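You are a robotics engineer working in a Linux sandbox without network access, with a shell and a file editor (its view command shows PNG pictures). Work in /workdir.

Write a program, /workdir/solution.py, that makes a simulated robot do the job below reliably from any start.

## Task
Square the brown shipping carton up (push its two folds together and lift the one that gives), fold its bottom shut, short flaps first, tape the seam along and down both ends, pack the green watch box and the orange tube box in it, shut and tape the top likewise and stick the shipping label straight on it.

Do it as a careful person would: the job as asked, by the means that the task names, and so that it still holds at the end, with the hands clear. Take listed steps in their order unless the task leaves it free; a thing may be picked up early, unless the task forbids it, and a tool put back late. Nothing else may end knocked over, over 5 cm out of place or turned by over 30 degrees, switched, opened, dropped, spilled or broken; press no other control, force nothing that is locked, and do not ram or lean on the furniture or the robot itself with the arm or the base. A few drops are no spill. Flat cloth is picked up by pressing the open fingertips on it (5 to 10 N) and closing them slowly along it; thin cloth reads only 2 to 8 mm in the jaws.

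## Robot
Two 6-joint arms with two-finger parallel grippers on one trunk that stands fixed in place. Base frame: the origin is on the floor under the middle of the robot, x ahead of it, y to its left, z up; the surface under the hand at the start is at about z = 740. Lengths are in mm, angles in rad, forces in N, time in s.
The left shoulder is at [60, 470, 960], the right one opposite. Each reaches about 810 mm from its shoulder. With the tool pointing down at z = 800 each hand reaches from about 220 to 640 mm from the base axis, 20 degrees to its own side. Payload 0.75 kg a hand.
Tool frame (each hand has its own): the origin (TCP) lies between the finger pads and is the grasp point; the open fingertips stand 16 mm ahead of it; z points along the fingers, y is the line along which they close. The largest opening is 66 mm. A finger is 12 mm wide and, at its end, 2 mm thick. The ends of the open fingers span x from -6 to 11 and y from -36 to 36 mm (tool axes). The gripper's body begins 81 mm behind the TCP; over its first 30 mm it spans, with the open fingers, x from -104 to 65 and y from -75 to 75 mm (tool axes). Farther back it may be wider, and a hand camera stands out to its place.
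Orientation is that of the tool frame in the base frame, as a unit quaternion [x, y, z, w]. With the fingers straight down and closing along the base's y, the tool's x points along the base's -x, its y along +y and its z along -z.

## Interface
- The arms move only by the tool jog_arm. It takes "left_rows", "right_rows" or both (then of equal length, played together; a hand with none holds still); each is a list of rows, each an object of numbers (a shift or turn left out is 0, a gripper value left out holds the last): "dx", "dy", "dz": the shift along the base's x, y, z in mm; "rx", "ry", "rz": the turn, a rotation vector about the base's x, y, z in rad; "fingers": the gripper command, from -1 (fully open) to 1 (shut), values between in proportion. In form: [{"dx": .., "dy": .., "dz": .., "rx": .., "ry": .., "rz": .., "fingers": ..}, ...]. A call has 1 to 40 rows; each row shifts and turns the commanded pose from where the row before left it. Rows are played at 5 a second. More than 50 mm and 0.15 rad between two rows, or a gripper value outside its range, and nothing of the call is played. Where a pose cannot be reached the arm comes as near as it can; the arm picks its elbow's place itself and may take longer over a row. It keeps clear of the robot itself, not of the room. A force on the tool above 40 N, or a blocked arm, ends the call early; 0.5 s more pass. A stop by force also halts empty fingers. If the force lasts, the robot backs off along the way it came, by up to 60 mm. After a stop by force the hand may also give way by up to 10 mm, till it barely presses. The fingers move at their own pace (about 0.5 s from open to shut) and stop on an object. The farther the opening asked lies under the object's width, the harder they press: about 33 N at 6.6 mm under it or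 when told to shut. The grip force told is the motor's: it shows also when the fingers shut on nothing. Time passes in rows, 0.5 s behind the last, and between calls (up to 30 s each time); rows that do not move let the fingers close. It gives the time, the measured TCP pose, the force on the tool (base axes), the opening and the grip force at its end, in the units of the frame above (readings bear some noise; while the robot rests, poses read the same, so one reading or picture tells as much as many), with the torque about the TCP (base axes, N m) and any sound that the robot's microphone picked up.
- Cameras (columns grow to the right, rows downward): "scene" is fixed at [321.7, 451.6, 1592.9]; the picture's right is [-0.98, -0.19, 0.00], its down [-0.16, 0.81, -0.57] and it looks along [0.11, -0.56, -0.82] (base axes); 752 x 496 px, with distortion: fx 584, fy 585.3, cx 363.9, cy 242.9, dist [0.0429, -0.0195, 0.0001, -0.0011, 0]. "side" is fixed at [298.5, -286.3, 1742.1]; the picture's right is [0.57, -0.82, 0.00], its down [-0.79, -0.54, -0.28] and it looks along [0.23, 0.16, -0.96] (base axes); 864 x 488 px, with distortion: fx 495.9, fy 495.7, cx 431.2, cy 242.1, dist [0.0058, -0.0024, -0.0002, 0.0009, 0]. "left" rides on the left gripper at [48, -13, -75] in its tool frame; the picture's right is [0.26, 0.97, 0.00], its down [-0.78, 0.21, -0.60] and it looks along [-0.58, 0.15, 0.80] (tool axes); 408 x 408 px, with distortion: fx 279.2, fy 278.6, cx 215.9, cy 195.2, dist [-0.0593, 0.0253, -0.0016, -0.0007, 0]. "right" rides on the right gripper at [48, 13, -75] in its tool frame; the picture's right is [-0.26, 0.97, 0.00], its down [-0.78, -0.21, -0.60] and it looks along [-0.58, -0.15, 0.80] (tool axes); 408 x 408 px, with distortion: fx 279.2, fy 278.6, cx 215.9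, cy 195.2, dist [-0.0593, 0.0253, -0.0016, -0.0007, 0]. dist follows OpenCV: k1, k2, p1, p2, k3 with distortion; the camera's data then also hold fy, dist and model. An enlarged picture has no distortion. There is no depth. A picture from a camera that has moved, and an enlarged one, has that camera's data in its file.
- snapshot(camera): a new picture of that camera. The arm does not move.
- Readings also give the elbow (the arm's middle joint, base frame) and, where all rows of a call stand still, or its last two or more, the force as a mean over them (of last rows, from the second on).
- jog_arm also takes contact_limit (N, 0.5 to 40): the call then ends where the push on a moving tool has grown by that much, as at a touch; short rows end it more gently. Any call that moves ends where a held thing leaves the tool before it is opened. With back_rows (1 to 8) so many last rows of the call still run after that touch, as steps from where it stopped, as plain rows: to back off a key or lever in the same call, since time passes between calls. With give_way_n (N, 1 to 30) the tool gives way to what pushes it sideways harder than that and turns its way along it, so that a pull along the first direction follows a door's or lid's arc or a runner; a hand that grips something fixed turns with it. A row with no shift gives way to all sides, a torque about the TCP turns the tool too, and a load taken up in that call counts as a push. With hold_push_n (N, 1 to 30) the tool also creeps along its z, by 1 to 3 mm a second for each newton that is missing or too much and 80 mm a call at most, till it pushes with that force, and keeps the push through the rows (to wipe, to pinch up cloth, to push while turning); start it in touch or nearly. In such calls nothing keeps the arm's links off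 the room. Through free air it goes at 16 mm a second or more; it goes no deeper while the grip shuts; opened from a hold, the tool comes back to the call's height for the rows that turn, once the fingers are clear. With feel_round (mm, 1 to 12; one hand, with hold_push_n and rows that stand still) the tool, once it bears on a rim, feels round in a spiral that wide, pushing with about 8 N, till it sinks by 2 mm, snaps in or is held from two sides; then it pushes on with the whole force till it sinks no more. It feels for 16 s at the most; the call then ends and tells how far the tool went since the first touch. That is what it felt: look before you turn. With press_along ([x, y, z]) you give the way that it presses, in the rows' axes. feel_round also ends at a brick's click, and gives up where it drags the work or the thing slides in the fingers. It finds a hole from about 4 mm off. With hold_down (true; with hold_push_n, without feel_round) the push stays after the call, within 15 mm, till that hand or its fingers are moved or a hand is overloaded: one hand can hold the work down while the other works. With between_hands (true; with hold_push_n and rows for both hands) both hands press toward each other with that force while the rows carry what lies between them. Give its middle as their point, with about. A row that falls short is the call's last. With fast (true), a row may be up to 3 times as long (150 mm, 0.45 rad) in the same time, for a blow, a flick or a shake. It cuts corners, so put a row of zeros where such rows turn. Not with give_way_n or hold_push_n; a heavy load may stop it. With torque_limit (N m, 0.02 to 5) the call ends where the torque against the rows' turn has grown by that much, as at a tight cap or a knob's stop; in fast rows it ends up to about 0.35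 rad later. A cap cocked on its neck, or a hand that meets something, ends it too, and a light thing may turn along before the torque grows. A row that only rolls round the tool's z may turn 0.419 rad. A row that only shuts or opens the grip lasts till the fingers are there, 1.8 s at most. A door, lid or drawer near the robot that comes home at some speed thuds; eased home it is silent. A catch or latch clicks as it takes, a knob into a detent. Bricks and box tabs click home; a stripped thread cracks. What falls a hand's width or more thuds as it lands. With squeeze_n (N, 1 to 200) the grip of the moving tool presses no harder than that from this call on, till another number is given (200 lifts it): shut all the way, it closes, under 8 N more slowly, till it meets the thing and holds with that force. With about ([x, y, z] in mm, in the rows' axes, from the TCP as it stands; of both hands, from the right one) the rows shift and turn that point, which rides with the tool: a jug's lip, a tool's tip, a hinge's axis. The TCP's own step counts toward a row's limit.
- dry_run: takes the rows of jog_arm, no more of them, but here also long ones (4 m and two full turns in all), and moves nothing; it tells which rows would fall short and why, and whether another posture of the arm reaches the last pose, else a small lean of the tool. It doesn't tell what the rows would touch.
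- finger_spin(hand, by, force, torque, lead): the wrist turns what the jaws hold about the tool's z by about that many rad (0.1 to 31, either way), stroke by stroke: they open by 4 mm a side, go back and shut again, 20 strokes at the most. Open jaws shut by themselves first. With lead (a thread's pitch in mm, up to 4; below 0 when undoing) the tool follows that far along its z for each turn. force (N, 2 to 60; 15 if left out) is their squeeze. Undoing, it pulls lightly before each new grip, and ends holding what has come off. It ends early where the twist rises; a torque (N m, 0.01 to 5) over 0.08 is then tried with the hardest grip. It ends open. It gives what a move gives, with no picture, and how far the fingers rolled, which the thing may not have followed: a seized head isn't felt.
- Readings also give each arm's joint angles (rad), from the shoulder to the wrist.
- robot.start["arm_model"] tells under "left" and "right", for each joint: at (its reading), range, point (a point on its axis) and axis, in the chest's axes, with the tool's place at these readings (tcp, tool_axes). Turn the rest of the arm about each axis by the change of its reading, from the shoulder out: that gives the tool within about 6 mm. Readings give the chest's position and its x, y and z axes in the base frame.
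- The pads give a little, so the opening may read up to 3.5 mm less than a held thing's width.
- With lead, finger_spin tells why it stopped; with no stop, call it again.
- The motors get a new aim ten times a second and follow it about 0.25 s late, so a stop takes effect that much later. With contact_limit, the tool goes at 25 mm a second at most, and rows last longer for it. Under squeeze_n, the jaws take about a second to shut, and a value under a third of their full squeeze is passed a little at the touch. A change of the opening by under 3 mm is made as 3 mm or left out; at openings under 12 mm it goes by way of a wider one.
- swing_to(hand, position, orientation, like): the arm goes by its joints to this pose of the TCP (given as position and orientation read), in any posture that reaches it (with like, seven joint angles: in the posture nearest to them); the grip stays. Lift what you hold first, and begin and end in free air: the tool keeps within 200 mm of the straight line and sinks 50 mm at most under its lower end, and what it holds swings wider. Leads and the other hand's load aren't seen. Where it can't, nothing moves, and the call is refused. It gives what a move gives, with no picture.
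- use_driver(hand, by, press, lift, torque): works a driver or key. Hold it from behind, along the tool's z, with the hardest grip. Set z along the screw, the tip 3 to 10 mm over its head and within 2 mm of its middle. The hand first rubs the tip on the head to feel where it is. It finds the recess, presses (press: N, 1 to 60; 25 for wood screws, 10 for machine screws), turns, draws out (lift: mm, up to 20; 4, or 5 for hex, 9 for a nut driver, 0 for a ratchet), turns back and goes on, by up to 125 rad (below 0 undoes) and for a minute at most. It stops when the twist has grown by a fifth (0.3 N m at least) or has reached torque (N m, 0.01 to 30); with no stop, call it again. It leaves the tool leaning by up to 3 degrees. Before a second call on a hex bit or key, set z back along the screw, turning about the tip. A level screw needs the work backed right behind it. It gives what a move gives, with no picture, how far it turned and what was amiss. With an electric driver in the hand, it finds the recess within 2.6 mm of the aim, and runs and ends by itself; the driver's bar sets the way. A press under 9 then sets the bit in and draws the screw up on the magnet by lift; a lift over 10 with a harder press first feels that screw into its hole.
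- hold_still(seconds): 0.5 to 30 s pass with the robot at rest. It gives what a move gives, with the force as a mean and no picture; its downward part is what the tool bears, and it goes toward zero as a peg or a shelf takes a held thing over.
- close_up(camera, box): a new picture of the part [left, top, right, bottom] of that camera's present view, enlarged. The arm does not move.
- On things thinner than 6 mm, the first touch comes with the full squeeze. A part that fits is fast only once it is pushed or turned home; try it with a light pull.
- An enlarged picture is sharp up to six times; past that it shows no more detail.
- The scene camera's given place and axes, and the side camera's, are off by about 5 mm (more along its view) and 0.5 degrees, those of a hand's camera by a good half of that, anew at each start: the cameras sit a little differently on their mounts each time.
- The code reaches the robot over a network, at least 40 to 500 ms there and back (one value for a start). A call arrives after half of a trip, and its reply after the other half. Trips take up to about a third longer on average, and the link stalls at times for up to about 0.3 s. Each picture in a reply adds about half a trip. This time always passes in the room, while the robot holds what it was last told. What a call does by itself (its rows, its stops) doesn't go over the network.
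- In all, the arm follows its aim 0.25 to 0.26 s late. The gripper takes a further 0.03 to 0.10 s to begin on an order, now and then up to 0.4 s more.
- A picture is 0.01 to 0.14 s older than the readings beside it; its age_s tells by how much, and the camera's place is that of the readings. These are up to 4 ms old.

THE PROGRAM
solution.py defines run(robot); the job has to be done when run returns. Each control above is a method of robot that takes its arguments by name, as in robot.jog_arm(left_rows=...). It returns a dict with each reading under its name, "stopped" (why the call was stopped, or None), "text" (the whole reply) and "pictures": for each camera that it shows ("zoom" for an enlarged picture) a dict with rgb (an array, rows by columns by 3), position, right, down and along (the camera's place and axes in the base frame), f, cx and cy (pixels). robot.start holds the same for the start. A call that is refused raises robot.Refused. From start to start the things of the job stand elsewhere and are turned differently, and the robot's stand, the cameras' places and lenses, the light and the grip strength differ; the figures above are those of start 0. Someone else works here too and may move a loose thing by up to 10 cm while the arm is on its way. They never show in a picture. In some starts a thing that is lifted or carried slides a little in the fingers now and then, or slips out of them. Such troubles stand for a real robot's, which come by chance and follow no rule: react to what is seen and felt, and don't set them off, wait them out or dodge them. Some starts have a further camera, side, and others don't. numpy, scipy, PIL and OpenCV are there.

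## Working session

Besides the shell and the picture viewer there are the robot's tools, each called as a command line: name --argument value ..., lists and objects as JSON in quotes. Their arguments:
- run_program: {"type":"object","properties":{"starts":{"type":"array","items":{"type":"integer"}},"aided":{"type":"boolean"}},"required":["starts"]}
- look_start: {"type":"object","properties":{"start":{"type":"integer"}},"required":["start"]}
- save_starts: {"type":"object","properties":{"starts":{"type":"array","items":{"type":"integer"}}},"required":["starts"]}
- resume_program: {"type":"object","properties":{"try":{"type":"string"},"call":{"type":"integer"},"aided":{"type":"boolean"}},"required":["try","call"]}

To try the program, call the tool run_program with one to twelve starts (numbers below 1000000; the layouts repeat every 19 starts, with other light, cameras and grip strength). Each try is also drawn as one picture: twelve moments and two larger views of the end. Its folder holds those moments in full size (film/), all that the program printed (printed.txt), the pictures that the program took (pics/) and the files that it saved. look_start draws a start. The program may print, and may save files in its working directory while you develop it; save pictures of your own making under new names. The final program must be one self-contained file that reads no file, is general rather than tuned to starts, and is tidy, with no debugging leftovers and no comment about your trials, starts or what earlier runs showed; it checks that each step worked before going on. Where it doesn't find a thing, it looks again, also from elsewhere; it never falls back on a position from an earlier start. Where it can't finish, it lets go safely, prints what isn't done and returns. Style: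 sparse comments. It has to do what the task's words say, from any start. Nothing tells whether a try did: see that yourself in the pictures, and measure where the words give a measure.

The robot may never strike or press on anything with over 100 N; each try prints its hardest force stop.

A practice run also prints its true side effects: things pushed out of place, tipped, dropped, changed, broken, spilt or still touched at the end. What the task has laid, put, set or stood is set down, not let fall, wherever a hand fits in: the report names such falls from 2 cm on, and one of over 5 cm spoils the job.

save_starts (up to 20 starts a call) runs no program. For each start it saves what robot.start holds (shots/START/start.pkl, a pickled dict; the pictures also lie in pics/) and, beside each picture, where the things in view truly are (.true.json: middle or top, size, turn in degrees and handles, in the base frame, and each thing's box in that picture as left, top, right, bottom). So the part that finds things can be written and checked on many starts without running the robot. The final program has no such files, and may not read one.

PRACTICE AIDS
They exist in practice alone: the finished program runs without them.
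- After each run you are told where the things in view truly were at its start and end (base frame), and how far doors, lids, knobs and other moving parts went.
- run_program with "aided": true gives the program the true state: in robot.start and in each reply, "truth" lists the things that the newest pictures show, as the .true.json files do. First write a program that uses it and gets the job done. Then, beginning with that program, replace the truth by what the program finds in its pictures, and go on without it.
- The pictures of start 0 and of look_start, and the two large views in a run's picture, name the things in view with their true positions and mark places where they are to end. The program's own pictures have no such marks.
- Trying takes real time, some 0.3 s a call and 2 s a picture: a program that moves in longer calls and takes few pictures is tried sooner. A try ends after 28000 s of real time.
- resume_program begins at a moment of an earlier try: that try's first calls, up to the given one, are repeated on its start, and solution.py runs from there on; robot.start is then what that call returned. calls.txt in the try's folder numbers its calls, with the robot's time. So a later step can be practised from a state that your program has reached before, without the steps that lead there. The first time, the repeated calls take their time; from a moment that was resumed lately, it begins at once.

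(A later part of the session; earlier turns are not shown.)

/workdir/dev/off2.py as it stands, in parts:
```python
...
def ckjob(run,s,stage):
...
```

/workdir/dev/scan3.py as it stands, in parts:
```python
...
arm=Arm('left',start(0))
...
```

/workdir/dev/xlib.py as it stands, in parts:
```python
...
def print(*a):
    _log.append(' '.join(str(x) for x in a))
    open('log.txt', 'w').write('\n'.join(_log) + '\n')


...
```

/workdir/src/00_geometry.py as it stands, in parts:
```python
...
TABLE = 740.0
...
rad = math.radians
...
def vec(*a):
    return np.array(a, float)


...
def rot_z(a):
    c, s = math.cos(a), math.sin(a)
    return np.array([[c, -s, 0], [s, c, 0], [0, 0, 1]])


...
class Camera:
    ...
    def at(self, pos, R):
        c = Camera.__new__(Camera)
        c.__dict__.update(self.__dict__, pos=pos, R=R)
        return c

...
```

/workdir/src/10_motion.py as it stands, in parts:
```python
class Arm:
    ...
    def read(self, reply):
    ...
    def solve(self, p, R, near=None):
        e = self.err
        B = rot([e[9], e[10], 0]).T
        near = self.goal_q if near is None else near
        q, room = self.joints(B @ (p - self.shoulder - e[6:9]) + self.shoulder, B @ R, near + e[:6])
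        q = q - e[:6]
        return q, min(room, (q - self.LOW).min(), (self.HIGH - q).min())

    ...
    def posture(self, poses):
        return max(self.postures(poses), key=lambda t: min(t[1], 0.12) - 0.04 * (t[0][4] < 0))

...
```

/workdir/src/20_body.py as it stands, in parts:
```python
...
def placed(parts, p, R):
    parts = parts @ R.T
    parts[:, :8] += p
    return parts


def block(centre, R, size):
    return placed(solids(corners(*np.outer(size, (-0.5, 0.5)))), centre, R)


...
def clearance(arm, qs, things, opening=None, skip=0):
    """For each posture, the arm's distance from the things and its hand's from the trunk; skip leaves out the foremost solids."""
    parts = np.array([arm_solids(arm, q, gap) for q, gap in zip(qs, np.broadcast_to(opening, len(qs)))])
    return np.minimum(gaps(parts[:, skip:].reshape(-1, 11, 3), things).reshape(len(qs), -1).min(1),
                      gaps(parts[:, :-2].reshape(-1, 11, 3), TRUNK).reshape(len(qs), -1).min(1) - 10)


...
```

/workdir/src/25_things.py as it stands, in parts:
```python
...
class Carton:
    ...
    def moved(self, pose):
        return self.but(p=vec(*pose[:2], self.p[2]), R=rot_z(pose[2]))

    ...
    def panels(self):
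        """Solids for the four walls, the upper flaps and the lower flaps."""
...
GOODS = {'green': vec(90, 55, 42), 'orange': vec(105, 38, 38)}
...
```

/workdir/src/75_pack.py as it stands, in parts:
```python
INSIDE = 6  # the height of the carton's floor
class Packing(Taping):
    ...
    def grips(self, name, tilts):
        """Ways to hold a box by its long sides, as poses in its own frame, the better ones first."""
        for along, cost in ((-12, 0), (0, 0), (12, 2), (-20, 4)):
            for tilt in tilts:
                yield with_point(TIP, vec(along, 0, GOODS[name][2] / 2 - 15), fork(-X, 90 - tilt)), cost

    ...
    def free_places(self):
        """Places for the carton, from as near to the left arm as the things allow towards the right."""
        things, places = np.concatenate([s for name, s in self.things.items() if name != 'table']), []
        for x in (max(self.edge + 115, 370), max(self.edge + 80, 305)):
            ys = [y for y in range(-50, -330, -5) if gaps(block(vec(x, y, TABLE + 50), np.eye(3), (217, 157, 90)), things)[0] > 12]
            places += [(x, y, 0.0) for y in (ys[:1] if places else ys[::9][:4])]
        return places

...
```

```bash
cd /workdir && cat > /tmp/p1.py <<'E'
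exec(open('/workdir/dev/off2.py').read())
for s,gp,gz,pl in ((50,(-7.06,0,21.22),18,(367,-56,0.02)),(46,(-13.49,0,20.62),24,(321,-110,0))):
    job=ckjob(58,s,6); arm=job.left
    print(s,'edge',job.edge,{k:v for k,v in job.poses.items()}); print(job.free_places())
    for grip,cost in job.grips('green',(gz,)):
        if abs(grip[0][0]-gp[0])<0.1: break
    name='green'; floor=TABLE+INSIDE; size=GOODS[name]
    for dy in (0,6,20,40):
        carton=job.carton.moved(vec(*pl)+(0,dy,0))
        for x,y,yaw in [(x,y,yaw) for yaw in (90,105) for y in (-17,-8) for x in (0,)]:
            centre,B=carton.at(x,y,0)*(1,1,0)+(floor+size[2]/2)*Z,carton.R@rot_z(rad(yaw))
            way=[(centre+B@grip[0]+up*Z,B@grip[1]) for up in (945-floor,60,0)]
            arm.held=placed(block(np.zeros(3),np.eye(3),size),-grip[1].T@grip[0],grip[1].T)
            q=arm.posture(way)[0]; out=[]
            for p in way:
                q,room=arm.solve(*p,q); out.append('%.3f/%.0f'%(room,clearance(arm,[q],carton.panels()[:8],size[1]+6)[0]))
            print(dy,x,y,yaw,out,q)
E
python3 /tmp/p1.py; cat src/65_shut.py
```

```text
50 edge 288.0 {'leaflet': array([ 869.4, -166.9,    0.1]), 'gun': array([ 490.8, -504. ,    0.1]), 'label': array([629.4, 122.2,  -0.2]), 'green': array([390.6, 143.7,  -2.7]), 'orange': array([503.8, 274.2,   1.6]), 'board': array([434.5, 195.9,   0.3])}
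[(np.float64(403.0), -50, 0.0), (np.float64(403.0), -95, 0.0), (np.float64(403.0), -140, 0.0), (np.float64(403.0), -185, 0.0), (np.float64(368.0), -50, 0.0)]
0 0 -17 90 ['-0.216/50', '0.219/13', '0.148/11'] [ 1.   1.1  0.7  0.3  1.1 -0.6]
0 0 -8 90 ['-0.119/50', '0.267/22', '0.191/2'] [ 1.   1.   0.8  0.3  1.1 -0.6]
0 0 -17 105 ['-0.143/50', '0.256/7', '0.181/7'] [ 1.   1.   0.8  0.2  1.1 -0.3]
0 0 -8 105 ['-0.047/50', '0.300/16', '0.221/4'] [ 1.   1.   0.9  0.2  1.  -0.3]
6 0 -17 90 ['-0.152/50', '0.251/13', '0.177/11'] [ 1.   1.   0.8  0.3  1.1 -0.6]
6 0 -8 90 ['-0.057/50', '0.295/22', '0.216/2'] [ 1.   1.   0.9  0.3  1.1 -0.6]
6 0 -17 105 ['-0.080/50', '0.285/7', '0.208/7'] [ 1.   1.   0.9  0.2  1.  -0.3]
6 0 -8 105 ['0.016/50', '0.326/16', '0.244/4'] [ 1.   1.   0.9  0.2  1.  -0.3]
20 0 -17 90 ['-0.007/50', '0.316/13', '0.236/11'] [ 0.9  1.   0.9  0.3  1.  -0.7]
20 0 -8 90 ['0.086/50', '0.353/22', '0.269/2'] [ 0.9  1.   1.   0.3  1.  -0.7]
20 0 -17 105 ['0.066/50', '0.346/7', '0.263/7'] [ 1.   1.   1.   0.2  1.  -0.3]
20 0 -8 105 ['0.159/50', '0.381/16', '0.295/4'] [ 1.   0.9  1.   0.2  0.9 -0.3]
40 0 -17 90 ['0.194/50', '0.393/13', '0.306/11'] [ 0.9  0.9  1.1  0.3  1.  -0.7]
40 0 -8 90 ['0.282/50', '0.424/22', '0.334/2'] [ 0.9  0.9  1.1  0.3  1.  -0.7]
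40 0 -17 105 ['0.268/50', '0.419/7', '0.330/7'] [ 1.   0.9  1.1  0.2  0.9 -0.4]
40 0 -8 105 ['0.356/50', '0.449/16', '0.357/4'] [ 0.9  0.9  1.2  0.2  0.9 -0.4]
46 edge 241.0 {'leaflet': array([ 815. , -280.6,    0.2]), 'gun': array([ 462.6, -631.9,    0.1]), 'label': array([569.7,   5.6,   0.1]), 'green': array([329.5, 149.6,  -0.2]), 'orange': array([460.5,  13. ,  -3.1]), 'board': array([381.6,  70.3,  -0.1])}
[(370, -105, 0.0), (370, -150, 0.0), (370, -195, 0.0), (370, -240, 0.0), (np.float64(321.0), -105, 0.0)]
0 0 -17 90 ['-0.258/50', '0.158/13', '0.087/7'] [ 1.1  1.1  0.7  0.2  1.  -0.6]
0 0 -8 90 ['-0.155/50', '0.218/22', '0.139/-1'] [ 1.1  1.1  0.8  0.2  0.9 -0.6]
0 0 -17 105 ['-0.188/50', '0.200/7', '0.123/7'] [ 1.1  1.1  0.7  0.1  0.9 -0.2]
0 0 -8 105 ['-0.085/50', '0.252/16', '0.170/1'] [ 1.1  1.   0.8  0.1  0.9 -0.2]
6 0 -17 90 ['-0.189/50', '0.200/13', '0.123/7'] [ 1.1  1.1  0.7  0.2  1.  -0.6]
6 0 -8 90 ['-0.087/50', '0.251/22', '0.169/-1'] [ 1.1  1.   0.8  0.2  0.9 -0.6]
6 0 -17 105 ['-0.119/50', '0.236/7', '0.155/7'] [ 1.1  1.1  0.8  0.1  0.9 -0.2]
6 0 -8 105 ['-0.017/50', '0.283/16', '0.198/1'] [ 1.1  1.   0.9  0.1  0.8 -0.3]
20 0 -17 90 ['-0.032/50', '0.276/13', '0.192/7'] [ 1.1  1.   0.9  0.2  0.9 -0.6]
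20 0 -8 90 ['0.067/50', '0.318/22', '0.230/-1'] [ 1.1  1.   0.9  0.2  0.9 -0.6]
20 0 -17 105 ['0.039/50', '0.306/7', '0.220/7'] [ 1.1  1.   0.9  0.1  0.8 -0.3]
20 0 -8 105 ['0.138/50', '0.345/16', '0.255/1'] [ 1.1  1.   1.   0.1  0.8 -0.3]
40 0 -17 90 ['0.186/50', '0.362/13', '0.272/7'] [ 1.1  0.9  1.   0.3  0.8 -0.7]
40 0 -8 90 ['0.281/50', '0.396/22', '0.303/-1'] [ 1.1  0.9  1.1  0.3  0.8 -0.7]
40 0 -17 105 ['0.258/50', '0.388/7', '0.295/7'] [ 1.1  0.9  1.1  0.1  0.7 -0.3]
40 0 -8 105 ['0.353/50', '0.421/16', '0.325/1'] [ 1.1  0.9  1.1  0.1  0.7 -0.3]


ACROSS, ASIDE = (-8, -22), (8, 50)  # where the left fingertip holds the shut flaps, before and after the first tape is on


class Shutting(Squaring):
    def crease(self, bend, sides):
        """Bends flaps in or out; sides: arm -> side. The back of a finger bears on the flap's edge, so the push is nearly upright."""
        rig, box = self.rig, self.carton
        sense, slope, beyond, ways = np.sign(bend), 15, 24, {}
        angles = np.r_[np.linspace(0, sense * min(abs(bend), 90 - slope), 7), np.linspace(90, bend, 4) if bend > 90 else []]
        for arm, side in sides.items():
            _, along, out, _ = box.hinge(side)

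            def fold(lean, flip, aside):
                way, R0 = [], rot(rad(lean) * pointing(sense * out, slope - 90)) @ chisel(sense * out, WEDGE + slope, flip)
                R1 = rot(rad(0.7 * lean) * out) @ chisel(out, 90, flip)
                ahead = R0 @ vec(0, flip * math.sin(rad(WEDGE)), math.cos(rad(WEDGE))) * beyond
                for a in sense * np.maximum(sense * angles, sense * box.upper[side]):
                    past = max(0, a - 90 + slope)
                    edge = box.on_flap(side, a, FLAP, aside, CARD * (sense > 0))[0]
                    way.append(with_point(vec(0, -2 * flip, 16), edge + rot(-rad(past) * along) @ ahead, rot(past / 50 * unrot(R1 @ R0.T)) @ R0))
                return [(way[0][0] + 20 * Z, R0)] + way

            sign = -1 if side == NEAR else 1
            options = [(sign * l, f, sign * y) for l in (0, 15, 30, -15) for y in (0, -12, 12, -24) for f in (1, -1)]
            others = np.delete(box.panels(), [side, 4 + side], 0)
            _, ways[arm], q = self.choose(arm, fold, options, self.around(arm, ('carton',), [others]), -4, opening=0)
            arm.tip = TIP
            self.travel(arm, q, SHUT)
        self.carton_still_there()
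        rig.settle(*sides)
        rig.move({arm: way[1:2] for arm, way in ways.items()}, step=7)
        for i, a in enumerate(angles):
            rig.move({arm: [way[1 + i]] for arm, way in ways.items()}, loads=dict.fromkeys(sides, -np.interp(abs(a), (22, 50), (22, 4)) * Z), step=5, rest=2 * (i == 0))
            self.note('fold %d' % a)
        rig.move({arm: way[-2:-5:-1] for arm, way in ways.items()}, loads=dict.fromkeys(sides, 0 * Z), step=12)
        for arm, side in sides.items():
            self.leave(arm, 30 * Z, 70 * Z)
            box.upper[side] = 0.55 * (bend - 11 * sense)
        box.skew *= 0.4
        self.note('creased')

    def nip(self, side):
        """Squeezes a folded short flap against its wall."""
        rig, right, box = self.rig, self.right, self.carton
        hinge, along, out, _ = box.hinge(side)
        right.tip = TIP

        def straddle(lean, flip, aside):
            R = rot(rad(lean) * out) @ frame(-Z, flip * out)
            return [with_point(TIP, hinge + aside * along + x * out + z * Z, R) for x, z in ((-20, 55), (-22, -34), (-3, -34))]

        sign = 1 if side == FAR else -1
        options = [(sign * l, f, sign * y) for l in (18, 26, 10, 0) for y in (0, -12, 12) for f in (1, -1)]
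        others = np.delete(box.panels(), [side, 4 + side], 0)
        option, way, q = self.choose(right, straddle, options, self.around(right, ('carton',), [others]), -4, opening=[65, 65, 14])
        self.travel(right, q, OPEN)
        self.carton_still_there()
        rig.settle(right)
        rig.move({right: way[1:2]}, loads={right: -3 * Z}, step=10)
        self.note('astride')
        if right.point[2] > box.p[2] - 20:
            raise Trouble('a finger landed on the wall')
        for t in (0.33, 0.66, 1):
            rig.move({right: [(way[1][0] + t * (way[2][0] - way[1][0]), None)]}, {right: 1 - (65 - 53 * t) / 33}, step=4, squeeze_n=14, rest=2)
            self.note('nip %.1f' % t)
        rig.move({right: way[1:2]}, {right: OPEN}, {right: 0 * Z}, step=8, squeeze_n=200)
        rig.move({right: way[:1]}, step=15)
        box.upper[side] = 92
        self.note('nipped')

    def fold_long_flaps(self):
        """The hands push the long flaps against each other, so that the carton stays put."""
        rig, left, right, box = self.rig, self.left, self.right, self.carton
        sides, r = {left: LEFT, right: RIGHT}, 54
        start = box.upper[[LEFT, RIGHT]]
        even = max(45, start.max())
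        bends = np.linspace(0, even - start.min(), 9)
        angles = np.vstack([np.minimum(start + bends[:, None], even), np.linspace((even, even), (90, 90), 5)[1:]]).T
        ways, loads = {}, {}
        for (arm, side), turning in zip(sides.items(), angles):
            sign = 1 if arm is left else -1

            def push(heading, flip):
                way = [with_point(TIP, box.on_flap(side, a, r, 8 if arm is left else 22, CARD + off)[0],
                                  chisel(box.heading(-sign * (90 - heading)), np.clip(a + 48, 8, 35 if arm is left else 42), flip))
                       for a, off in [(turning[0], 22)] + [(a, 1) for a in turning]]
                return way + [self.pressing(x, y, up, 35, heading, flip) for x, y in (ACROSS, ASIDE) for up in (0, 20) if arm is left]

            option, ways[arm], q = self.choose(arm, push, [(h, f) for h in ((12, 25, 0) if arm is left else (0, -12, 12)) for f in (1, -1)],
                                               self.around(arm, ('carton', 'arm')), opening=0)
            loads[arm] = [-box.on_flap(side, a, 0)[1] * min(260, 20 + 7 * (a - turning[0])) / r for a in turning]
            arm.tip = TIP
            self.travel(arm, q, SHUT)
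            if arm is left:
                self.holding = option
        self.carton_still_there()
        rig.settle(left, right)
        for i in range(len(angles[0])):
            rig.move({arm: [way[1 + i]] for arm, way in ways.items()}, loads={arm: f[i] for arm, f in loads.items()}, step=8)
            self.note('fold %d %d' % tuple(angles[:, i]))
        rig.move({left: [(None, None)], right: [(None, None)]}, loads={left: -6 * Z, right: -10 * Z}, rest=2)
        box.upper[[LEFT, RIGHT]] = 90
        self.note('folded')
        if max(left.point[2], right.point[2]) > box.p[2] + 22:
            raise Trouble('the long flaps did not go down')

    def pressing(self, x, y, up, pitch, heading, flip):
        return with_point(TIP, self.carton.at(x, y, CARD + 2 + up), chisel(self.carton.heading(heading - 90), pitch, flip))

    def hold_seam(self):
        """The back of the left finger slides across the seam and holds both flaps."""
        way = [self.pressing(ACROSS[0], y, up, pitch, *self.holding) for y, up, pitch in ((15, 4, 31), (ACROSS[1], 4, 31), (ACROSS[1], 0, 35))]
        self.rig.move({self.left: way}, loads={self.left: [-5 * Z, -5 * Z, -14 * Z]}, step=6, rest=2)
        self.note('palm')
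        self.leave(self.right, 20 * Z, 60 * Z - 60 * self.carton.R[:, 1])
        self.see_carton(self.right)
        if self.carton.upper.min() < 72:
            raise Trouble('the flaps are not shut')

    def fold_short_flap(self, side):
        """Bent far enough, the flap stays lying flat."""
        right = self.right
        if self.carton.upper[side] < 48:
            self.bring_carton(self.place, 20)
            self.crease(125, {right: side})
            self.see_carton(right)
        if 40 < self.carton.upper[side] < 82:
            self.nip(side)
            self.see_carton(right)
        if self.carton.upper[side] < 76:
            raise Trouble('a short flap does not lie flat')

    def splay(self):
        """Both long flaps at once, so that the carton does not tip."""
        if self.carton.upper[[LEFT, RIGHT]].max() > -22:
            self.crease(-80, {self.left: LEFT, self.right: RIGHT})
            self.park(self.left)
            self.see_carton(self.right)
        if self.carton.upper[[LEFT, RIGHT]].max() > -18:
            raise Trouble('the long flaps do not stay apart')
```

```bash
cd /workdir && cat src/70_tape.py; sed -n '/== 4/,$p' runs/058_start48/log.txt | cut -c1-200 | head -120
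```

```text
GUN_GRIP, GUN_HOLD = vec(-52, -18, -8), fork(X, 54)  # the handle's end bears on the gripper, so the gun cannot swing


def gun_pose(roller, G):
    return roller + G @ (GUN_GRIP - ROLLER), G @ GUN_HOLD


class Taping(Shutting):
    def rolling(self, x, z, tilt):
        """The hand's pose with the roller's axis at x, z over the seam."""
        return gun_pose(self.carton.at(x, 0, z), self.carton.R @ rot_y(rad(tilt)) @ rot(X * math.pi / 2))

    def wrist_crossing(self):
        """Where on the seam, and at what tilt of the gun, the wrist can pass through straight without rolling."""
        tried = []
        for x in range(-95, 71, 5):
            for tilt in range(32, 66, 3):
                before, after = (self.right.solve(*self.rolling(x, 12, tilt + s * 8), vec(0.8, 0.3, 1.5, 1, s, 1.5))[0] for s in (1, -1))
                if before[4] > 0.1 and after[4] < -0.1:
                    tried.append((abs(before[3] - after[3]) + abs(before[4] + after[4]), x, tilt, after))
        if not tried:
            raise Trouble('the seam lies badly for the tape gun')
        return min(tried, key=lambda t: t[0])

    def over_gun(self, heights):
        """Postures above the gun's handle. The wrist is nearly straight there, so it keeps its bend."""
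        right, pose = self.right, self.poses['gun']
        grip = gun_pose(on_table(pose, ROLLER + 29 * Z), rot_z(pose[2]))
        q, room = max((right.solve(*grip, vec(0, 0.3, 2, 0.5 * s, 0.5 * s, 0)) for s in (-1, 1)), key=lambda t: min(t[1], 0.1))
        if room < 0:
            raise Trouble('the tape gun is out of reach')
        return [right.shifted(q, up * Z) for up in heights]

    def take_gun(self):
        rig, right = self.rig, self.right
        self.find('gun', right, 1, 380)
        way = self.over_gun((130, 105, 80, 60, 45, 34, 24, 15, 7, 0))
        self.travel(right, way[0], OPEN)
        self.still_there('gun', 14)
        for part in (way[1:5], way[5:8]):
            rig.play({right: part})
            rig.settle(right)
        rig.play({right: way[8:]})
        if rig.go(right, grip=SHUT, rest=4):
            rig.go(right, grip=SHUT, rest=4)
        if not 17 < right.opening < 27:
            raise Trouble('the tape gun was missed')
        right.take(placed(GUN, -GUN_HOLD.T @ GUN_GRIP, GUN_HOLD.T))
        right.weight = 4.0, GUN_HOLD.T @ (vec(10, 0, 0) - GUN_GRIP)
        right.tip = GUN_HOLD.T @ (ROLLER - GUN_GRIP)
        del self.things['gun']
        rig.play({right: way[::-1]})
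        self.note('gun')

    def lay_tape(self):
        """Up the far wall, along the seam and down the near wall, in one strip."""
        rig, left, right, box = self.rig, self.left, self.right, self.carton
        end, top, leg = LONG / 2 + CARD + 8, CARD + 8, -52
        _, cross, tilt, beyond = self.wrist_crossing()

        def roll(x, z, tilt, push, steer=Y, **options):
            """Trims the way by what the hand lags along the steered axes, and tells where the roller has got to."""
            p, R = self.rolling(x, z, tilt)
            rig.move({right: [(p + box.R @ (trim * steer), R)]}, loads={right: box.R @ vec(push[0], 0, push[1])}, step=6, turn=0.05, **options)
            at = (right.point - box.p) @ box.R
            trim[:] = np.clip(trim + 0.7 * (vec(x, 0, z) - at), -20, 20) * steer
            self.note('%d %d %d' % (x, z, tilt))
            return at

        trim = np.zeros(3)
        self.travel(right, right.solve(*self.rolling(end + 28, leg - 10, 80), vec(0.8, 0.3, 1.5, 1, 1, 1.5))[0])
        rig.settle(right)
        rig.move({left: [(None, None)]}, loads={left: box.R @ vec(3, 0, -22)})
        self.note('ready')
        roll(end, leg, 80, (-6, 0), Y + Z, rest=3)
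        roll(end, -36, 80, (-6, 0), Y + Z)
        rig.sounds.clear()
        wall = roll(end, -20, 80, (-6, 0), Y + Z)[0]
        if wall < end - 18:
            raise Trouble('the roller does not meet the far wall')
        for z in (-5, 6):
            roll(end, z, 80, (-6, 0), Y + Z)
        at, up = roll(end - 3, top + 5, 79, (-5, 0), Y + Z), 5
        while at[0] > wall - 17 and up < 28:
            at, up = roll(wall - 8, top + up, 77, (-3, 0), Y + 0.7 * Z), up + 4
        roll(wall - 10, top, 75, (-3, -8))
        if roll(70, top, np.interp(70, (cross, end), (tilt + 8, 72)), (-2, -8))[0] > 78:
            raise Trouble('the roller caught on the far corner')
        rig.move({left: [(None, None)] + [self.pressing(*spot, up, 35, *self.holding) for spot, up in ((ACROSS, 15), (ASIDE, 15), (ASIDE, 0), (ASIDE, 0))]},
                 loads={left: [0 * Z, 0 * Z, 0 * Z, 0 * Z, -18 * Z]}, step=8, rest=2)
        self.note('aside')
        for t in np.linspace(0, 1, 2 + (70 - cross) // 35)[1:]:
            x = 70 + t * (cross - 70)
            roll(x, top, np.interp(x, (cross, end), (tilt + 8, 72)), (-2, -8))
        rig.swing(right, right.solve(*self.rolling(cross, top, tilt - 8), beyond)[0])
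        self.note('after')
        for x in np.linspace(cross, -100, 2 + (100 + cross) // 35)[1:]:
            roll(x, top, min(28, tilt - 10), (-2, -7))
        roll(-end - 5, top, 28, (0, -4))
        for out in (5, 10, 15, 20):
            if roll(-end - out, -10, 28, (0, -2))[2] < -9:
                break
        roll(-end, -18, 28, (7, -1))
        whole = 'snap' not in rig.sounds and rig.sounds.count('rip') > 3
        roll(-end, -35, 28, (7, -1))
        x, _, z = roll(-end, leg, 28, (7, -1))
        self.note('near leg')
        self.leave(right, -25 * box.R[:, 0] - 4 * Z, -30 * box.R[:, 0] + 100 * Z)
        self.note('taped')
        return whole and x < -100 and z < leg + 10

    def put_gun_back(self):
        rig, right = self.rig, self.right
        way = self.over_gun((130, 110, 90, 70, 52, 37, 25, 20, 15, 10, 5, 0))
        self.travel(right, way[0])
        rig.play({right: way[1:7]})
        rig.settle(right, within=3)
        right.let_go()
        rig.play({right: way[7:] + way[-1:] * 2})
        self.note('gun down')
        rig.go(right, grip=OPEN, rest=4)
        rig.play({right: way[::-1]})
        self.lay('gun', self.poses['gun'])

    def tape_shut(self):
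        left, right = self.left, self.right
        for _ in range(3):
            self.bring_carton(self.place, 25)
            if self.carton.lower[LEFT] < 45 and self.carton.upper[LEFT] < 12:
                self.crease(55, {right: LEFT})
                self.see_carton(right)
            self.fold_long_flaps()
            self.hold_seam()
            self.take_gun()
            whole = self.lay_tape()
            self.put_gun_back()
            self.leave(left, 30 * Z, 70 * Z + 40 * Y)
            self.park(left)
            self.see_carton(right)
            self.taped(whole)
            if whole and self.carton.upper.min() > 80:
                return
        raise Trouble('the tape does not run all along the seam')

    def taped(self, *what):
        pass
== 4 fold the long flaps of the bottom and tape them t=356 calls 220 cpu 30
  choose right fold room 20.0 (0, 1, 0) [0.86 0.38 1.36 0.5  0.97 0.5 ]
  fit? views 2 clear 0.45 shown 0.9 err [-1  1  0] 0 skew -0 [ 0  1  3 -2]
fold 0     t=368 R [  1 104  68] [ 0  1 14] op 0.0 [366 -95 922] yaw 1 tilt 0 skew 3 [ 88  -1  93 -42] [0 0 0 1]
fold 9     t=369 R [ 2 92 67] [ 5  5 10] op 0.0 [366 -96 922] yaw 1 tilt 0 skew 3 [ 88   8  93 -42] [0 0 0 2]
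fold 18    t=371 R [ 2 84 66] [ 3  5 10] op 0.0 [366 -99 922] yaw 1 tilt 0 skew 2 [ 88  14  87 -42] [ 0 -2  0  4]
fold 27    t=372 R [ 2 74 63] [ 4  5 11] op 0.0 [ 366 -100  922] yaw 1 tilt 0 skew 2 [ 88  22  87 -42] [ 0 -3  0  5]
fold 36    t=373 R [ 1 65 59] [4 5 8] op 0.0 [ 366 -100  922] yaw 1 tilt 0 skew 2 [ 88  29  87 -42] [ 0 -3  0  5]
fold 45    t=374 R [ 2 57 55] [4 4 8] op 0.0 [ 366 -100  922] yaw 1 tilt 0 skew 2 [ 88  36  87 -42] [ 0 -3  0  5]
fold 55    t=375 R [ 1 48 46] [3 3 6] op 0.0 [366 -98 922] yaw 1 tilt 0 skew 2 [ 88  46  87 -42] [ 0 -2  0  3]
creased    t=379 R [  0  71 128] [ 0  1 -2] op 0.0 [366 -98 922] yaw 1 tilt 0 skew 3 [ 88  20  87 -42] [0 0 0 2]
  fit  views 3 clear 0.44 shown 2.9 err [-2  1  0] -0 skew 0 [ 0  4  1 -2]
seen       t=381 R [-142 -116  203] [2 1 2] op 66.0 [366 -98 922] yaw 1 tilt 0 skew 3 [ 88  20  87 -42] [0 0 0 2]
  choose left push room 20.0 (0, -1) [0.84 0.35 1.63 1.01 0.66 0.11]
  choose right push room 20.0 (0, 1) [ 0.13  0.37  2.17  1.44  1.44 -1.01]
  fit? views 1 clear 0.47 shown 1.0 err [-1 -1  0] 0 skew 0 [ 0  4  1 -2]
fold 24 -44 t=394 L [-8 59 54] [-2  4  0] R [  16 -114   34] [ 0  0 -3] op 0.0 [366 -98 922] yaw 1 tilt 0 skew 3 [ 88  20  87 -42] [0 0 0 2]
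fold 35 -32 t=395 L [-5 56 49] [-2  5  1] R [  16 -101   40] [ 0 -2 -2] op 0.0 [ 365 -104  922] yaw 2 tilt 0 skew 3 [ 88  25  87 -30] [0 0 0 2]
fold 45 -21 t=396 L [-5 49 45] [-2  6  2] R [ 16 -92  45] [ 1 -3 -4] op 0.0 [ 366 -105  922] yaw 2 tilt 0 skew 3 [ 88  34  87 -16] [0 0 0 2]
fold 45 -10 t=397 L [-5 48 45] [-2  4  3] R [ 14 -81  49] [ 0 -3 -2] op 0.0 [ 366 -104  922] yaw 2 tilt 0 skew 3 [88 35 87 -2] [0 0 0 2]
fold 45 0  t=398 L [-5 48 45] [-4  6  4] R [ 14 -70  52] [ 1 -3 -2] op 0.0 [ 366 -104  922] yaw 2 tilt 0 skew 2 [88 35 87 11] [0 0 0 2]
fold 45 11 t=399 L [-5 47 44] [-3  4  2] R [ 14 -59  50] [-3 -5  1] op 0.0 [ 366 -104  922] yaw 2 tilt 0 skew 2 [88 36 88 23] [0 0 0 2]
fold 45 22 t=400 L [-5 47 44] [0 5 4] R [ 15 -52  47] [-4 -5  0] op 0.0 [ 366 -104  922] yaw 2 tilt 0 skew 2 [88 36 88 32] [0 0 0 2]
fold 45 33 t=401 L [-5 47 44] [-3  5  2] R [ 15 -44  42] [-4 -6  2] op 0.0 [ 367 -104  922] yaw 2 tilt 0 skew 2 [88 36 88 42] [0 0 0 1]
fold 45 45 t=402 L [-6 47 44] [-1  7  2] R [ 15 -39  36] [-4 -7  2] op 0.0 [ 368 -103  922] yaw 3 tilt 0 skew 2 [88 36 89 51] [0 1 0 1]
fold 56 56 t=403 L [-6 39 37] [-4  8  2] R [ 16 -33  29] [-5 -7  3] op 0.0 [ 368 -102  922] yaw 3 tilt 0 skew 2 [88 48 89 62] [0 2 0 0]
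fold 67 67 t=404 L [-7 32 28] [-3  7  4] R [ 17 -28  21] [ 0 -5  5] op 0.0 [ 369 -101  922] yaw 3 tilt 0 skew 1 [88 60 89 72] [0 2 0 0]
fold 78 78 t=406 L [-7 28 19] [-4  5  5] R [ 17 -24  11] [-1 -4  6] op 0.0 [ 369 -101  922] yaw 3 tilt 0 skew 1 [89 71 89 84] [0 3 0 0]
fold 90 90 t=406 L [-7 25  9] [0 1 6] R [ 18 -20   5] [ 1 -2  8] op 0.0 [ 369 -100  922] yaw 3 tilt 0 skew 1 [90 83 90 90] [0 3 0 0]
folded     t=408 L [-7 25  7] [0 2 5] R [ 18 -20   5] [ 0 -2 15] op 0.0 [ 369 -100  922] yaw 3 tilt 0 skew 1 [90 85 90 90] [0 3 0 0]
palm       t=411 L [ -8 -15   2] [-4  7 11] R [ 18 -20   5] [-2 -5 14] op 0.0 [ 369 -101  922] yaw 3 tilt 0 skew 1 [91 87 92 90] [0 3 0 0]
  fit  views 3 clear 0.44 shown 2.8 err [ 1 -1  0] 0 skew 2 [-3  3 -4  0]
seen       t=420 L [ -8 -15   2] [ 0  3 10] R [   0 -160  261] [ 0  0 -3] op 65.6 [ 369 -102  922] yaw 3 tilt 0 skew 1 [91 87 92 90] [0 2 0 1]
  match gun     [ 438 -416]    3 views 4 clear 0.64 shown 2.8 like 0.81 err [-1  0] -0
  match gun     [ 440 -419]    7 views 4 clear 0.64 shown 1.0 like 0.96 err [ 1 -3] 4
gun        t=445 L [ -8 -15   2] [ 0  3 10] op 22.0 [ 369 -103  922] yaw 3 tilt 0 skew 1 [91 87 92 90] [0 1 0 2]
      roller [ 195 -354   19] off in gun [  4  13 -26] turn [-1.2  6.5  4.1] T [-0.1  0.2 -0. ]
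ready      t=453 L [ -8 -15   2] [ 0 -2 16] R [146   1 -62] [-6 -3 -5] op 22.0 [ 369 -103  922] yaw 3 tilt 0 skew 1 [91 87 92 90] [0 1 0 2]
      roller [155  24 -65] off in gun [  5   8 -23] turn [-1.2  6.5  3.2] T [-0.   0.  -0.1]
116 -52 80 t=456 L [ -8 -15   2] [ 0 -2 15] R [112   4 -57] [11  4 -4] op 22.0 [ 369 -103  922] yaw 3 tilt 0 skew 1 [91 88 92 90] [0 1 0 2]
      roller [123  27 -60] off in gun [  5  11 -23] turn [-1.2  6.5  4. ] T [ 0.  -0.7 -0.1]
116 -36 80 t=457 L [ -8 -15   2] [ 0 -3 16] R [111  -1 -40] [ 7  1 -8] op 22.2 [ 369 -103  922] yaw 3 tilt 0 skew 1 [91 88 92 90] [0 1 0 2]
      roller [121  22 -43] off in gun [  4  10 -23] turn [-1.2  6.7  3.5] T [ 0.1 -0.7 -0.1]
116 -20 80 t=458 L [ -8 -15   2] [ 1 -2 16] R [111   0 -20] [ 2 -1 -7] op 22.2 [ 369 -103  922] yaw 3 tilt 0 skew 1 [91 88 92 90] [0 1 0 2]
      roller [122  25 -24] off in gun [  5  11 -24] turn [-1.3  7.2  3.7] T [ 0.1 -0.6 -0.2]
116 -5 80  t=460 L [ -8 -15   2] [ 0 -3 16] R [111  -1  -7] [ 0 -1 -8] op 22.2 [ 369 -103  922] yaw 3 tilt 0 skew 1 [91 88 92 90] [0 1 0 2]
      roller [122  22 -10] off in gun [  5  11 -23] turn [-1.2  6.7  3.8] T [ 0.1 -0.6 -0.2]
116 6 80   t=461 L [ -8 -15   2] [ 0 -2 15] R [108   3   8] [ 0 -1 -5] op 22.2 [ 369 -103  922] yaw 3 tilt 0 skew 1 [91 88 92 90] [0 1 0 2]
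      roller [119  26   4] off in gun [  5  10 -24] turn [-1.3  7.1  3.7] T [ 0.1 -0.5 -0.1]
113 16 79  t=462 L [ -8 -15   2] [ 1 -2 17] R [98  7 20] [8 5 0] op 22.2 [ 369 -103  922] yaw 3 tilt 0 skew 1 [91 88 92 90] [0 1 0 2]
      roller [108  30  17] off in gun [  4  10 -24] turn [-1.3  7.   3.4] T [-0.  0.  0.]
102 16 77  t=463 L [ -8 -15   2] [ 1 -2 17] R [96 -1 20] [6 4 0] op 22.0 [ 369 -103  922] yaw 3 tilt 0 skew 1 [91 88 92 90] [0 1 0 2]
      roller [106  21  18] off in gun [  4  10 -22] turn [-1.2  6.6  3.4] T [-0.1 -0.   0. ]
102 20 77  t=464 L [ -8 -15   2] [-1 -2 16] R [92 -1 21] [-3 -3 -7] op 22.0 [ 369 -103  922] yaw 3 tilt 0 skew 1 [91 88 92 90] [0 1 0 2]
      roller [104  21  18] off in gun [  5  11 -22] turn [-1.2  6.7  4. ] T [ 0.   0.1 -0.1]
100 11 75  t=465 L [ -8 -15   2] [-1 -1 16] R [91  1 17] [6 2 5] op 22.0 [ 369 -103  922] yaw 3 tilt 0 skew 1 [91 90 92 90] [0 1 0 2]
      roller [102  24  15] off in gun [  5  10 -23] turn [-1.3  6.9  3.6] T [-0.1 -0.1  0.1]
70 11 61   t=468 L [ -8 -15   2] [-1 -2 16] R [65 -2 14] [5 3 3] op 22.0 [ 369 -103  922] yaw 3 tilt 0 skew 1 [91 90 92 90] [0 1 0 2]
      roller [74 20 15] off in gun [  4   9 -22] turn [-1.2  6.6  3.3] T [ 0.1 -0.3  0.1]
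aside      t=473 L [10 42  2] [ 0  0 16] R [62 -2 14] [4 3 4] op 22.0 [368 -99 922] yaw 1 tilt 0 skew 1 [91 90 91 53] [0 2 0 0]
      roller [71 21 16] off in gun [  4   9 -23] turn [-1.3  7.   3.4] T [ 0.2 -0.3  0. ]
46 11 56   t=475 L [10 42  2] [-1  0 15] R [42 -3 13] [3 2 3] op 22.0 [368 -99 922] yaw 1 tilt 0 skew 1 [91 90 91 53] [0 2 0 0]
      roller [51 20 15] off in gun [  4   8 -23] turn [-1.3  6.9  3.3] T [ 0.  -0.3  0. ]
23 11 51   t=477 L [10 42  2] [-1  0 15] R [18 -6 12] [3 2 2] op 22.0 [368 -99 922] yaw 1 tilt 0 skew 1 [91 90 91 53] [0 2 0 0]
      roller [25 18 14] off in gun [  4   8 -24] turn [-1.3  7.2  3.3] T [ 0.  -0.4  0.1]
0 11 46    t=479 L [10 42  2] [-1  1 15] R [-6 -6 10] [2 2 2] op 22.2 [368 -99 922] yaw 1 tilt 0 skew 1 [91 90 91 53] [0 2 0 0]
      roller [ 2 17 14] off in gun [  3   9 -23] turn [-1.3  7.2  3.4] T [ 0.  -0.4  0.1]
after      t=480 L [10 42  2] [-1 -1 15] R [-12  -1   5] [1 0 2] op 22.2 [368 -99 922] yaw 1 tilt 0 skew 1 [91 90 91 53] [0 2 0 0]
      roller [-8 21 14] off in gun [ -1  10 -23] turn [-1.1  6.2  3.7] T [-0.1 -0.2  0.1]
-33 11 28  t=483 L [10 42  2] [-1  0 15] R [-40  -5   7] [3 3 1] op 22.0 [368 -99 922] yaw 1 tilt 0 skew 1 [91 90 91 50] [0 2 0 0]
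      roller [-34  11  13] off in gun [  2   8 -15] turn [-0.9  4.9  3.6] T [ 0.1 -0.5  0.1]
-66 11 28  t=484 L [10 42  2] [ 0  0 16] R [-75  -7   6] [2 4 1] op 22.0 [368 -99 922] yaw 1 tilt 0 skew 1 [91 90 91 49] [0 2 0 0]
      roller [-68   8  13] off in gun [  3  10 -15] turn [-0.9  5.   4. ] T [ 0.1 -0.5  0.2]
-100 11 28 t=486 L [10 42  2] [-2  0 16] R [-103  -11    6] [ 2 -2  1] op 22.0 [368 -99 922] yaw 1 tilt 0 skew 1 [91 90 91 48] [0 2 0 0]
      roller [-97   7  14] off in gun [  3  10 -18] turn [-1.   5.7  4.1] T [ 0.1 -0.8  0.1]
-121 11 28 t=488 L [10 43  2] [ 0  1 15] R [-126  -12   -3] [ 0 -3 -4] op 22.0 [368 -99 922] yaw 1 tilt 0 skew 1 [91 90 91 48] [0 2 0 0]
      roller [-120    4    3] off in gun [  2   8 -16] turn [-1.   5.5  3.6] T [-0.   0.3  0.1]
-121 -10 28 t=489 L [10 43  2] [ 0  0 16] R [-128   -5  -19] [-2  0 -1] op 22.0 [368 -99 922] yaw 1 tilt 0 skew 1 [91 90 91 48] [0 2 0 0]
      roller [-121   11  -12] off in gun [  3   9 -16] turn [-1.   5.5  3.8] T [-0.1  0.5  0. ]
  NOTE heard: rip
-116 -18 28 t=490 L [ 6 42  2] [ 1  0 14] R [-125   -9  -23] [-7  0 -1] op 21.8 [377 -97 922] yaw 3 tilt 0 skew -2 [90 90 91 48] [0 3 0 0]
      roller [-120    3  -20] off in gun [  3   5 -12] turn [-0.8  4.5  2.7] T [-0.   0.9 -0.2]
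-116 -35 28 t=491 L [ 6 42  2] [ 1  0 15] R [-125   -8  -39] [-6  0 -1] op 21.8 [377 -97 922] yaw 3 tilt 0 skew -2 [90 90 91 48] [0 3 0 0]
      roller [-120    4  -37] off in gun [  3   4 -13] turn [-0.8  4.6  2.6] T [-0.2  1.2  0.2]
  NOTE heard: rip
-116 -52 28 t=492 L [ 6 43  2] [ 0  0 15] R [-125   -8  -55] [-6  1  0] op 21.8 [377 -97 922] yaw 3 tilt 0 skew -2 [90 90 91 48] [0 3 0 0]
      roller [-120    5  -53] off in gun [  2   4 -12] turn [-0.8  4.5  2.4] T [-0.2  1.1  0.1]
near leg   t=492 L [ 6 43  2] [ 0  0 15] R [-125   -8  -55] [-6  1  0] op 21.8 [377 -97 922] yaw 3 tilt 0 skew -2 [90 90 91 48] [0 3 0 0]
      roller [-120    5  -53] off in gun [  2   4 -12] turn [-0.8  4.5  2.4] T [-0.2  1.1  0.1]
  NOTE heard: snap
taped      t=495 L [ 5 43  2] [ 0  1 15] R [-154   -7   45] [ 1  0 -6] op 21.8 [377 -97 922] yaw 3 tilt 0 skew -2 [90 90 91 48] [0 3 0 0]
      roller [-149    3   49] off in gun [  2   6 -10] turn [-0.7  3.9  2.9] T [0.  0.3 0.1]
gun down   t=505 L [ 6 43  2] [ 2 -1 14] op 21.6 [377 -97 922] yaw 3 tilt 0 skew -2 [90 90 91 48] [0 4 0 0]
  fit  views 3 clear 0.41 shown 3.0 err [0 0 0] 0 skew 1 [0 3 0 0]
seen       t=521 R [  8 -88  71] [ 1  1 -2] op 65.6 [371 -99 922] yaw 3 tilt 0 skew 2 [88 53 88 48] [0 1 0 0]
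  TAPE (False,)
  choose left push room 20.0 (0, -1) [0.89 0.44 1.52 0.96 0.6  0.21]
  choose right push room 20.0 (0, 1) [ 0.48  0.17  1.84  0.84  1.04 -0.15]
  fit? views 1 clear 0.31 shown 0.9 err [ 0 -1  0] 0 skew 1 [0 3 0 0]
fold 56 48 t=533 L [-6 32 38] [-2  3  0] R [ 18 -40  38] [ 0 -1  2] op 0.0 [371 -99 922] yaw 3 tilt 0 skew 2 [88 53 88 48] [0 1 0 0]
fold 56 49 t=534 L [-6 32 38] [-3  3  1] R [ 18 -40  38] [0 0 3] op 0.0 [371 -99 922] yaw 3 tilt 0 skew 2 [88 53 88 48] [0 1 0 0]
fold 56 50 t=534 L [-6 32 38] [-3  3  1] R [ 18 -39  37] [0 0 2] op 0.0 [371 -99 922] yaw 3 tilt 0 skew 2 [88 53 88 50] [0 1 0 0]
fold 56 51 t=535 L [-6 32 38] [-2  3  0] R [ 18 -38  36] [0 0 3] op 0.0 [371 -99 922] yaw 3 tilt 0 skew 2 [88 53 88 52] [0 1 0 0]
fold 56 52 t=536 L [-5 32 38] [-2  3  0] R [ 18 -38  36] [0 0 1] op 0.0 [371 -99 922] yaw 3 tilt 0 skew 2 [88 53 88 52] [0 1 0 0]
fold 56 53 t=537 L [-5 32 38] [-1  3  0] R [ 18 -37  35] [-1  0  2] op 0.0 [371 -99 922] yaw 3 tilt 0 skew 2 [88 53 88 53] [0 1 0 0]
fold 56 54 t=538 L [-5 32 38] [-2  2  1] R [ 18 -37  34] [ 0 -1  3] op 0.0 [371 -99 922] yaw 3 tilt 0 skew 2 [88 53 88 54] [0 1 0 0]
fold 56 55 t=538 L [-6 31 38] [-2  2  1] R [ 18 -36  33] [ 1 -1  2] op 0.0 [371 -99 922] yaw 3 tilt 0 skew 2 [88 53 88 55] [0 1 0 0]
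fold 56 56 t=539 L [-6 31 38] [-2  3  0] R [ 18 -35  32] [ 0 -1  3] op 0.0 [371 -99 922] yaw 3 tilt 0 skew 2 [88 53 88 57] [0 1 0 0]
fold 64 64 t=540 L [-5 27 32] [-2  4  2] R [ 18 -31  25] [ 1 -1  3] op 0.0 [371 -99 922] yaw 3 tilt 0 skew 2 [89 60 89 66] [0 1 0 0]
fold 73 73 t=541 L [-5 23 24] [-1  4  3] R [ 18 -29  19] [ 1 -1  4] op 0.0 [371 -98 922] yaw 3 tilt 0 skew 2 [89 68 89 74] [0 2 0 0]
fold 81 81 t=542 L [-5 20 15] [-3  4  3] R [ 18 -27  11] [ 1 -1  5] op 0.0 [371 -98 922] yaw 3 tilt 0 skew 2 [89 78 89 83] [0 2 0 0]
fold 90 90 t=543 L [-5 19  7] [0 1 5] R [ 19 -26   5] [ 1 -1  6] op 0.0 [371 -98 922] yaw 3 tilt 0 skew 2 [90 85 90 90] [0 2 0 0]
folded     t=544 L [-6 19  4] [-2  1  3] R [ 19 -25   5] [ 0  0 13] op 0.0 [371 -97 922] yaw 3 tilt 0 skew 2 [90 89 90 90] [ 0  2  0 -1]
palm       t=548 L [ -3 -23   2] [-4  8 11] R [ 19 -26   5] [-1 -4 14] op 0.0 [371 -97 922] yaw 3 tilt 0 skew 2 [90 86 90 90] [0 2 0 0]
  fit  views 3 clear 0.41 shown 2.8 err [ 0 -1  0] 0 skew 1 [-2  4 -2  0]
seen       t=552 L [ -4 -22   2] [-1  4  9] R [-122 -169  238] [ 0 -1 -2] op 66.0 [371 -99 922] yaw 3 tilt 0 skew 2 [90 86 90 90] [0 1 0 0]
  match gun     [ 444 -412]    4 views 4 clear 0.64 shown 3.0 like 0.97 err [0 1] -0
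  match gun     [ 444 -414]    4 views 4 clear 0.67 shown 1.1 like 0.97 err [ 0 -1] -0
gun        t=576 L [ -3 -22   2] [0 2 9] op 21.6 [371 -99 922] yaw 3 tilt 0 skew 2 [90 86 90 90] [0 1 0 1]
      roller [ 198 -362  -11] off in gun [ -7   4 -53] turn [-1.4  7.5  1.3] T [-0.1  0.2  0. ]
```

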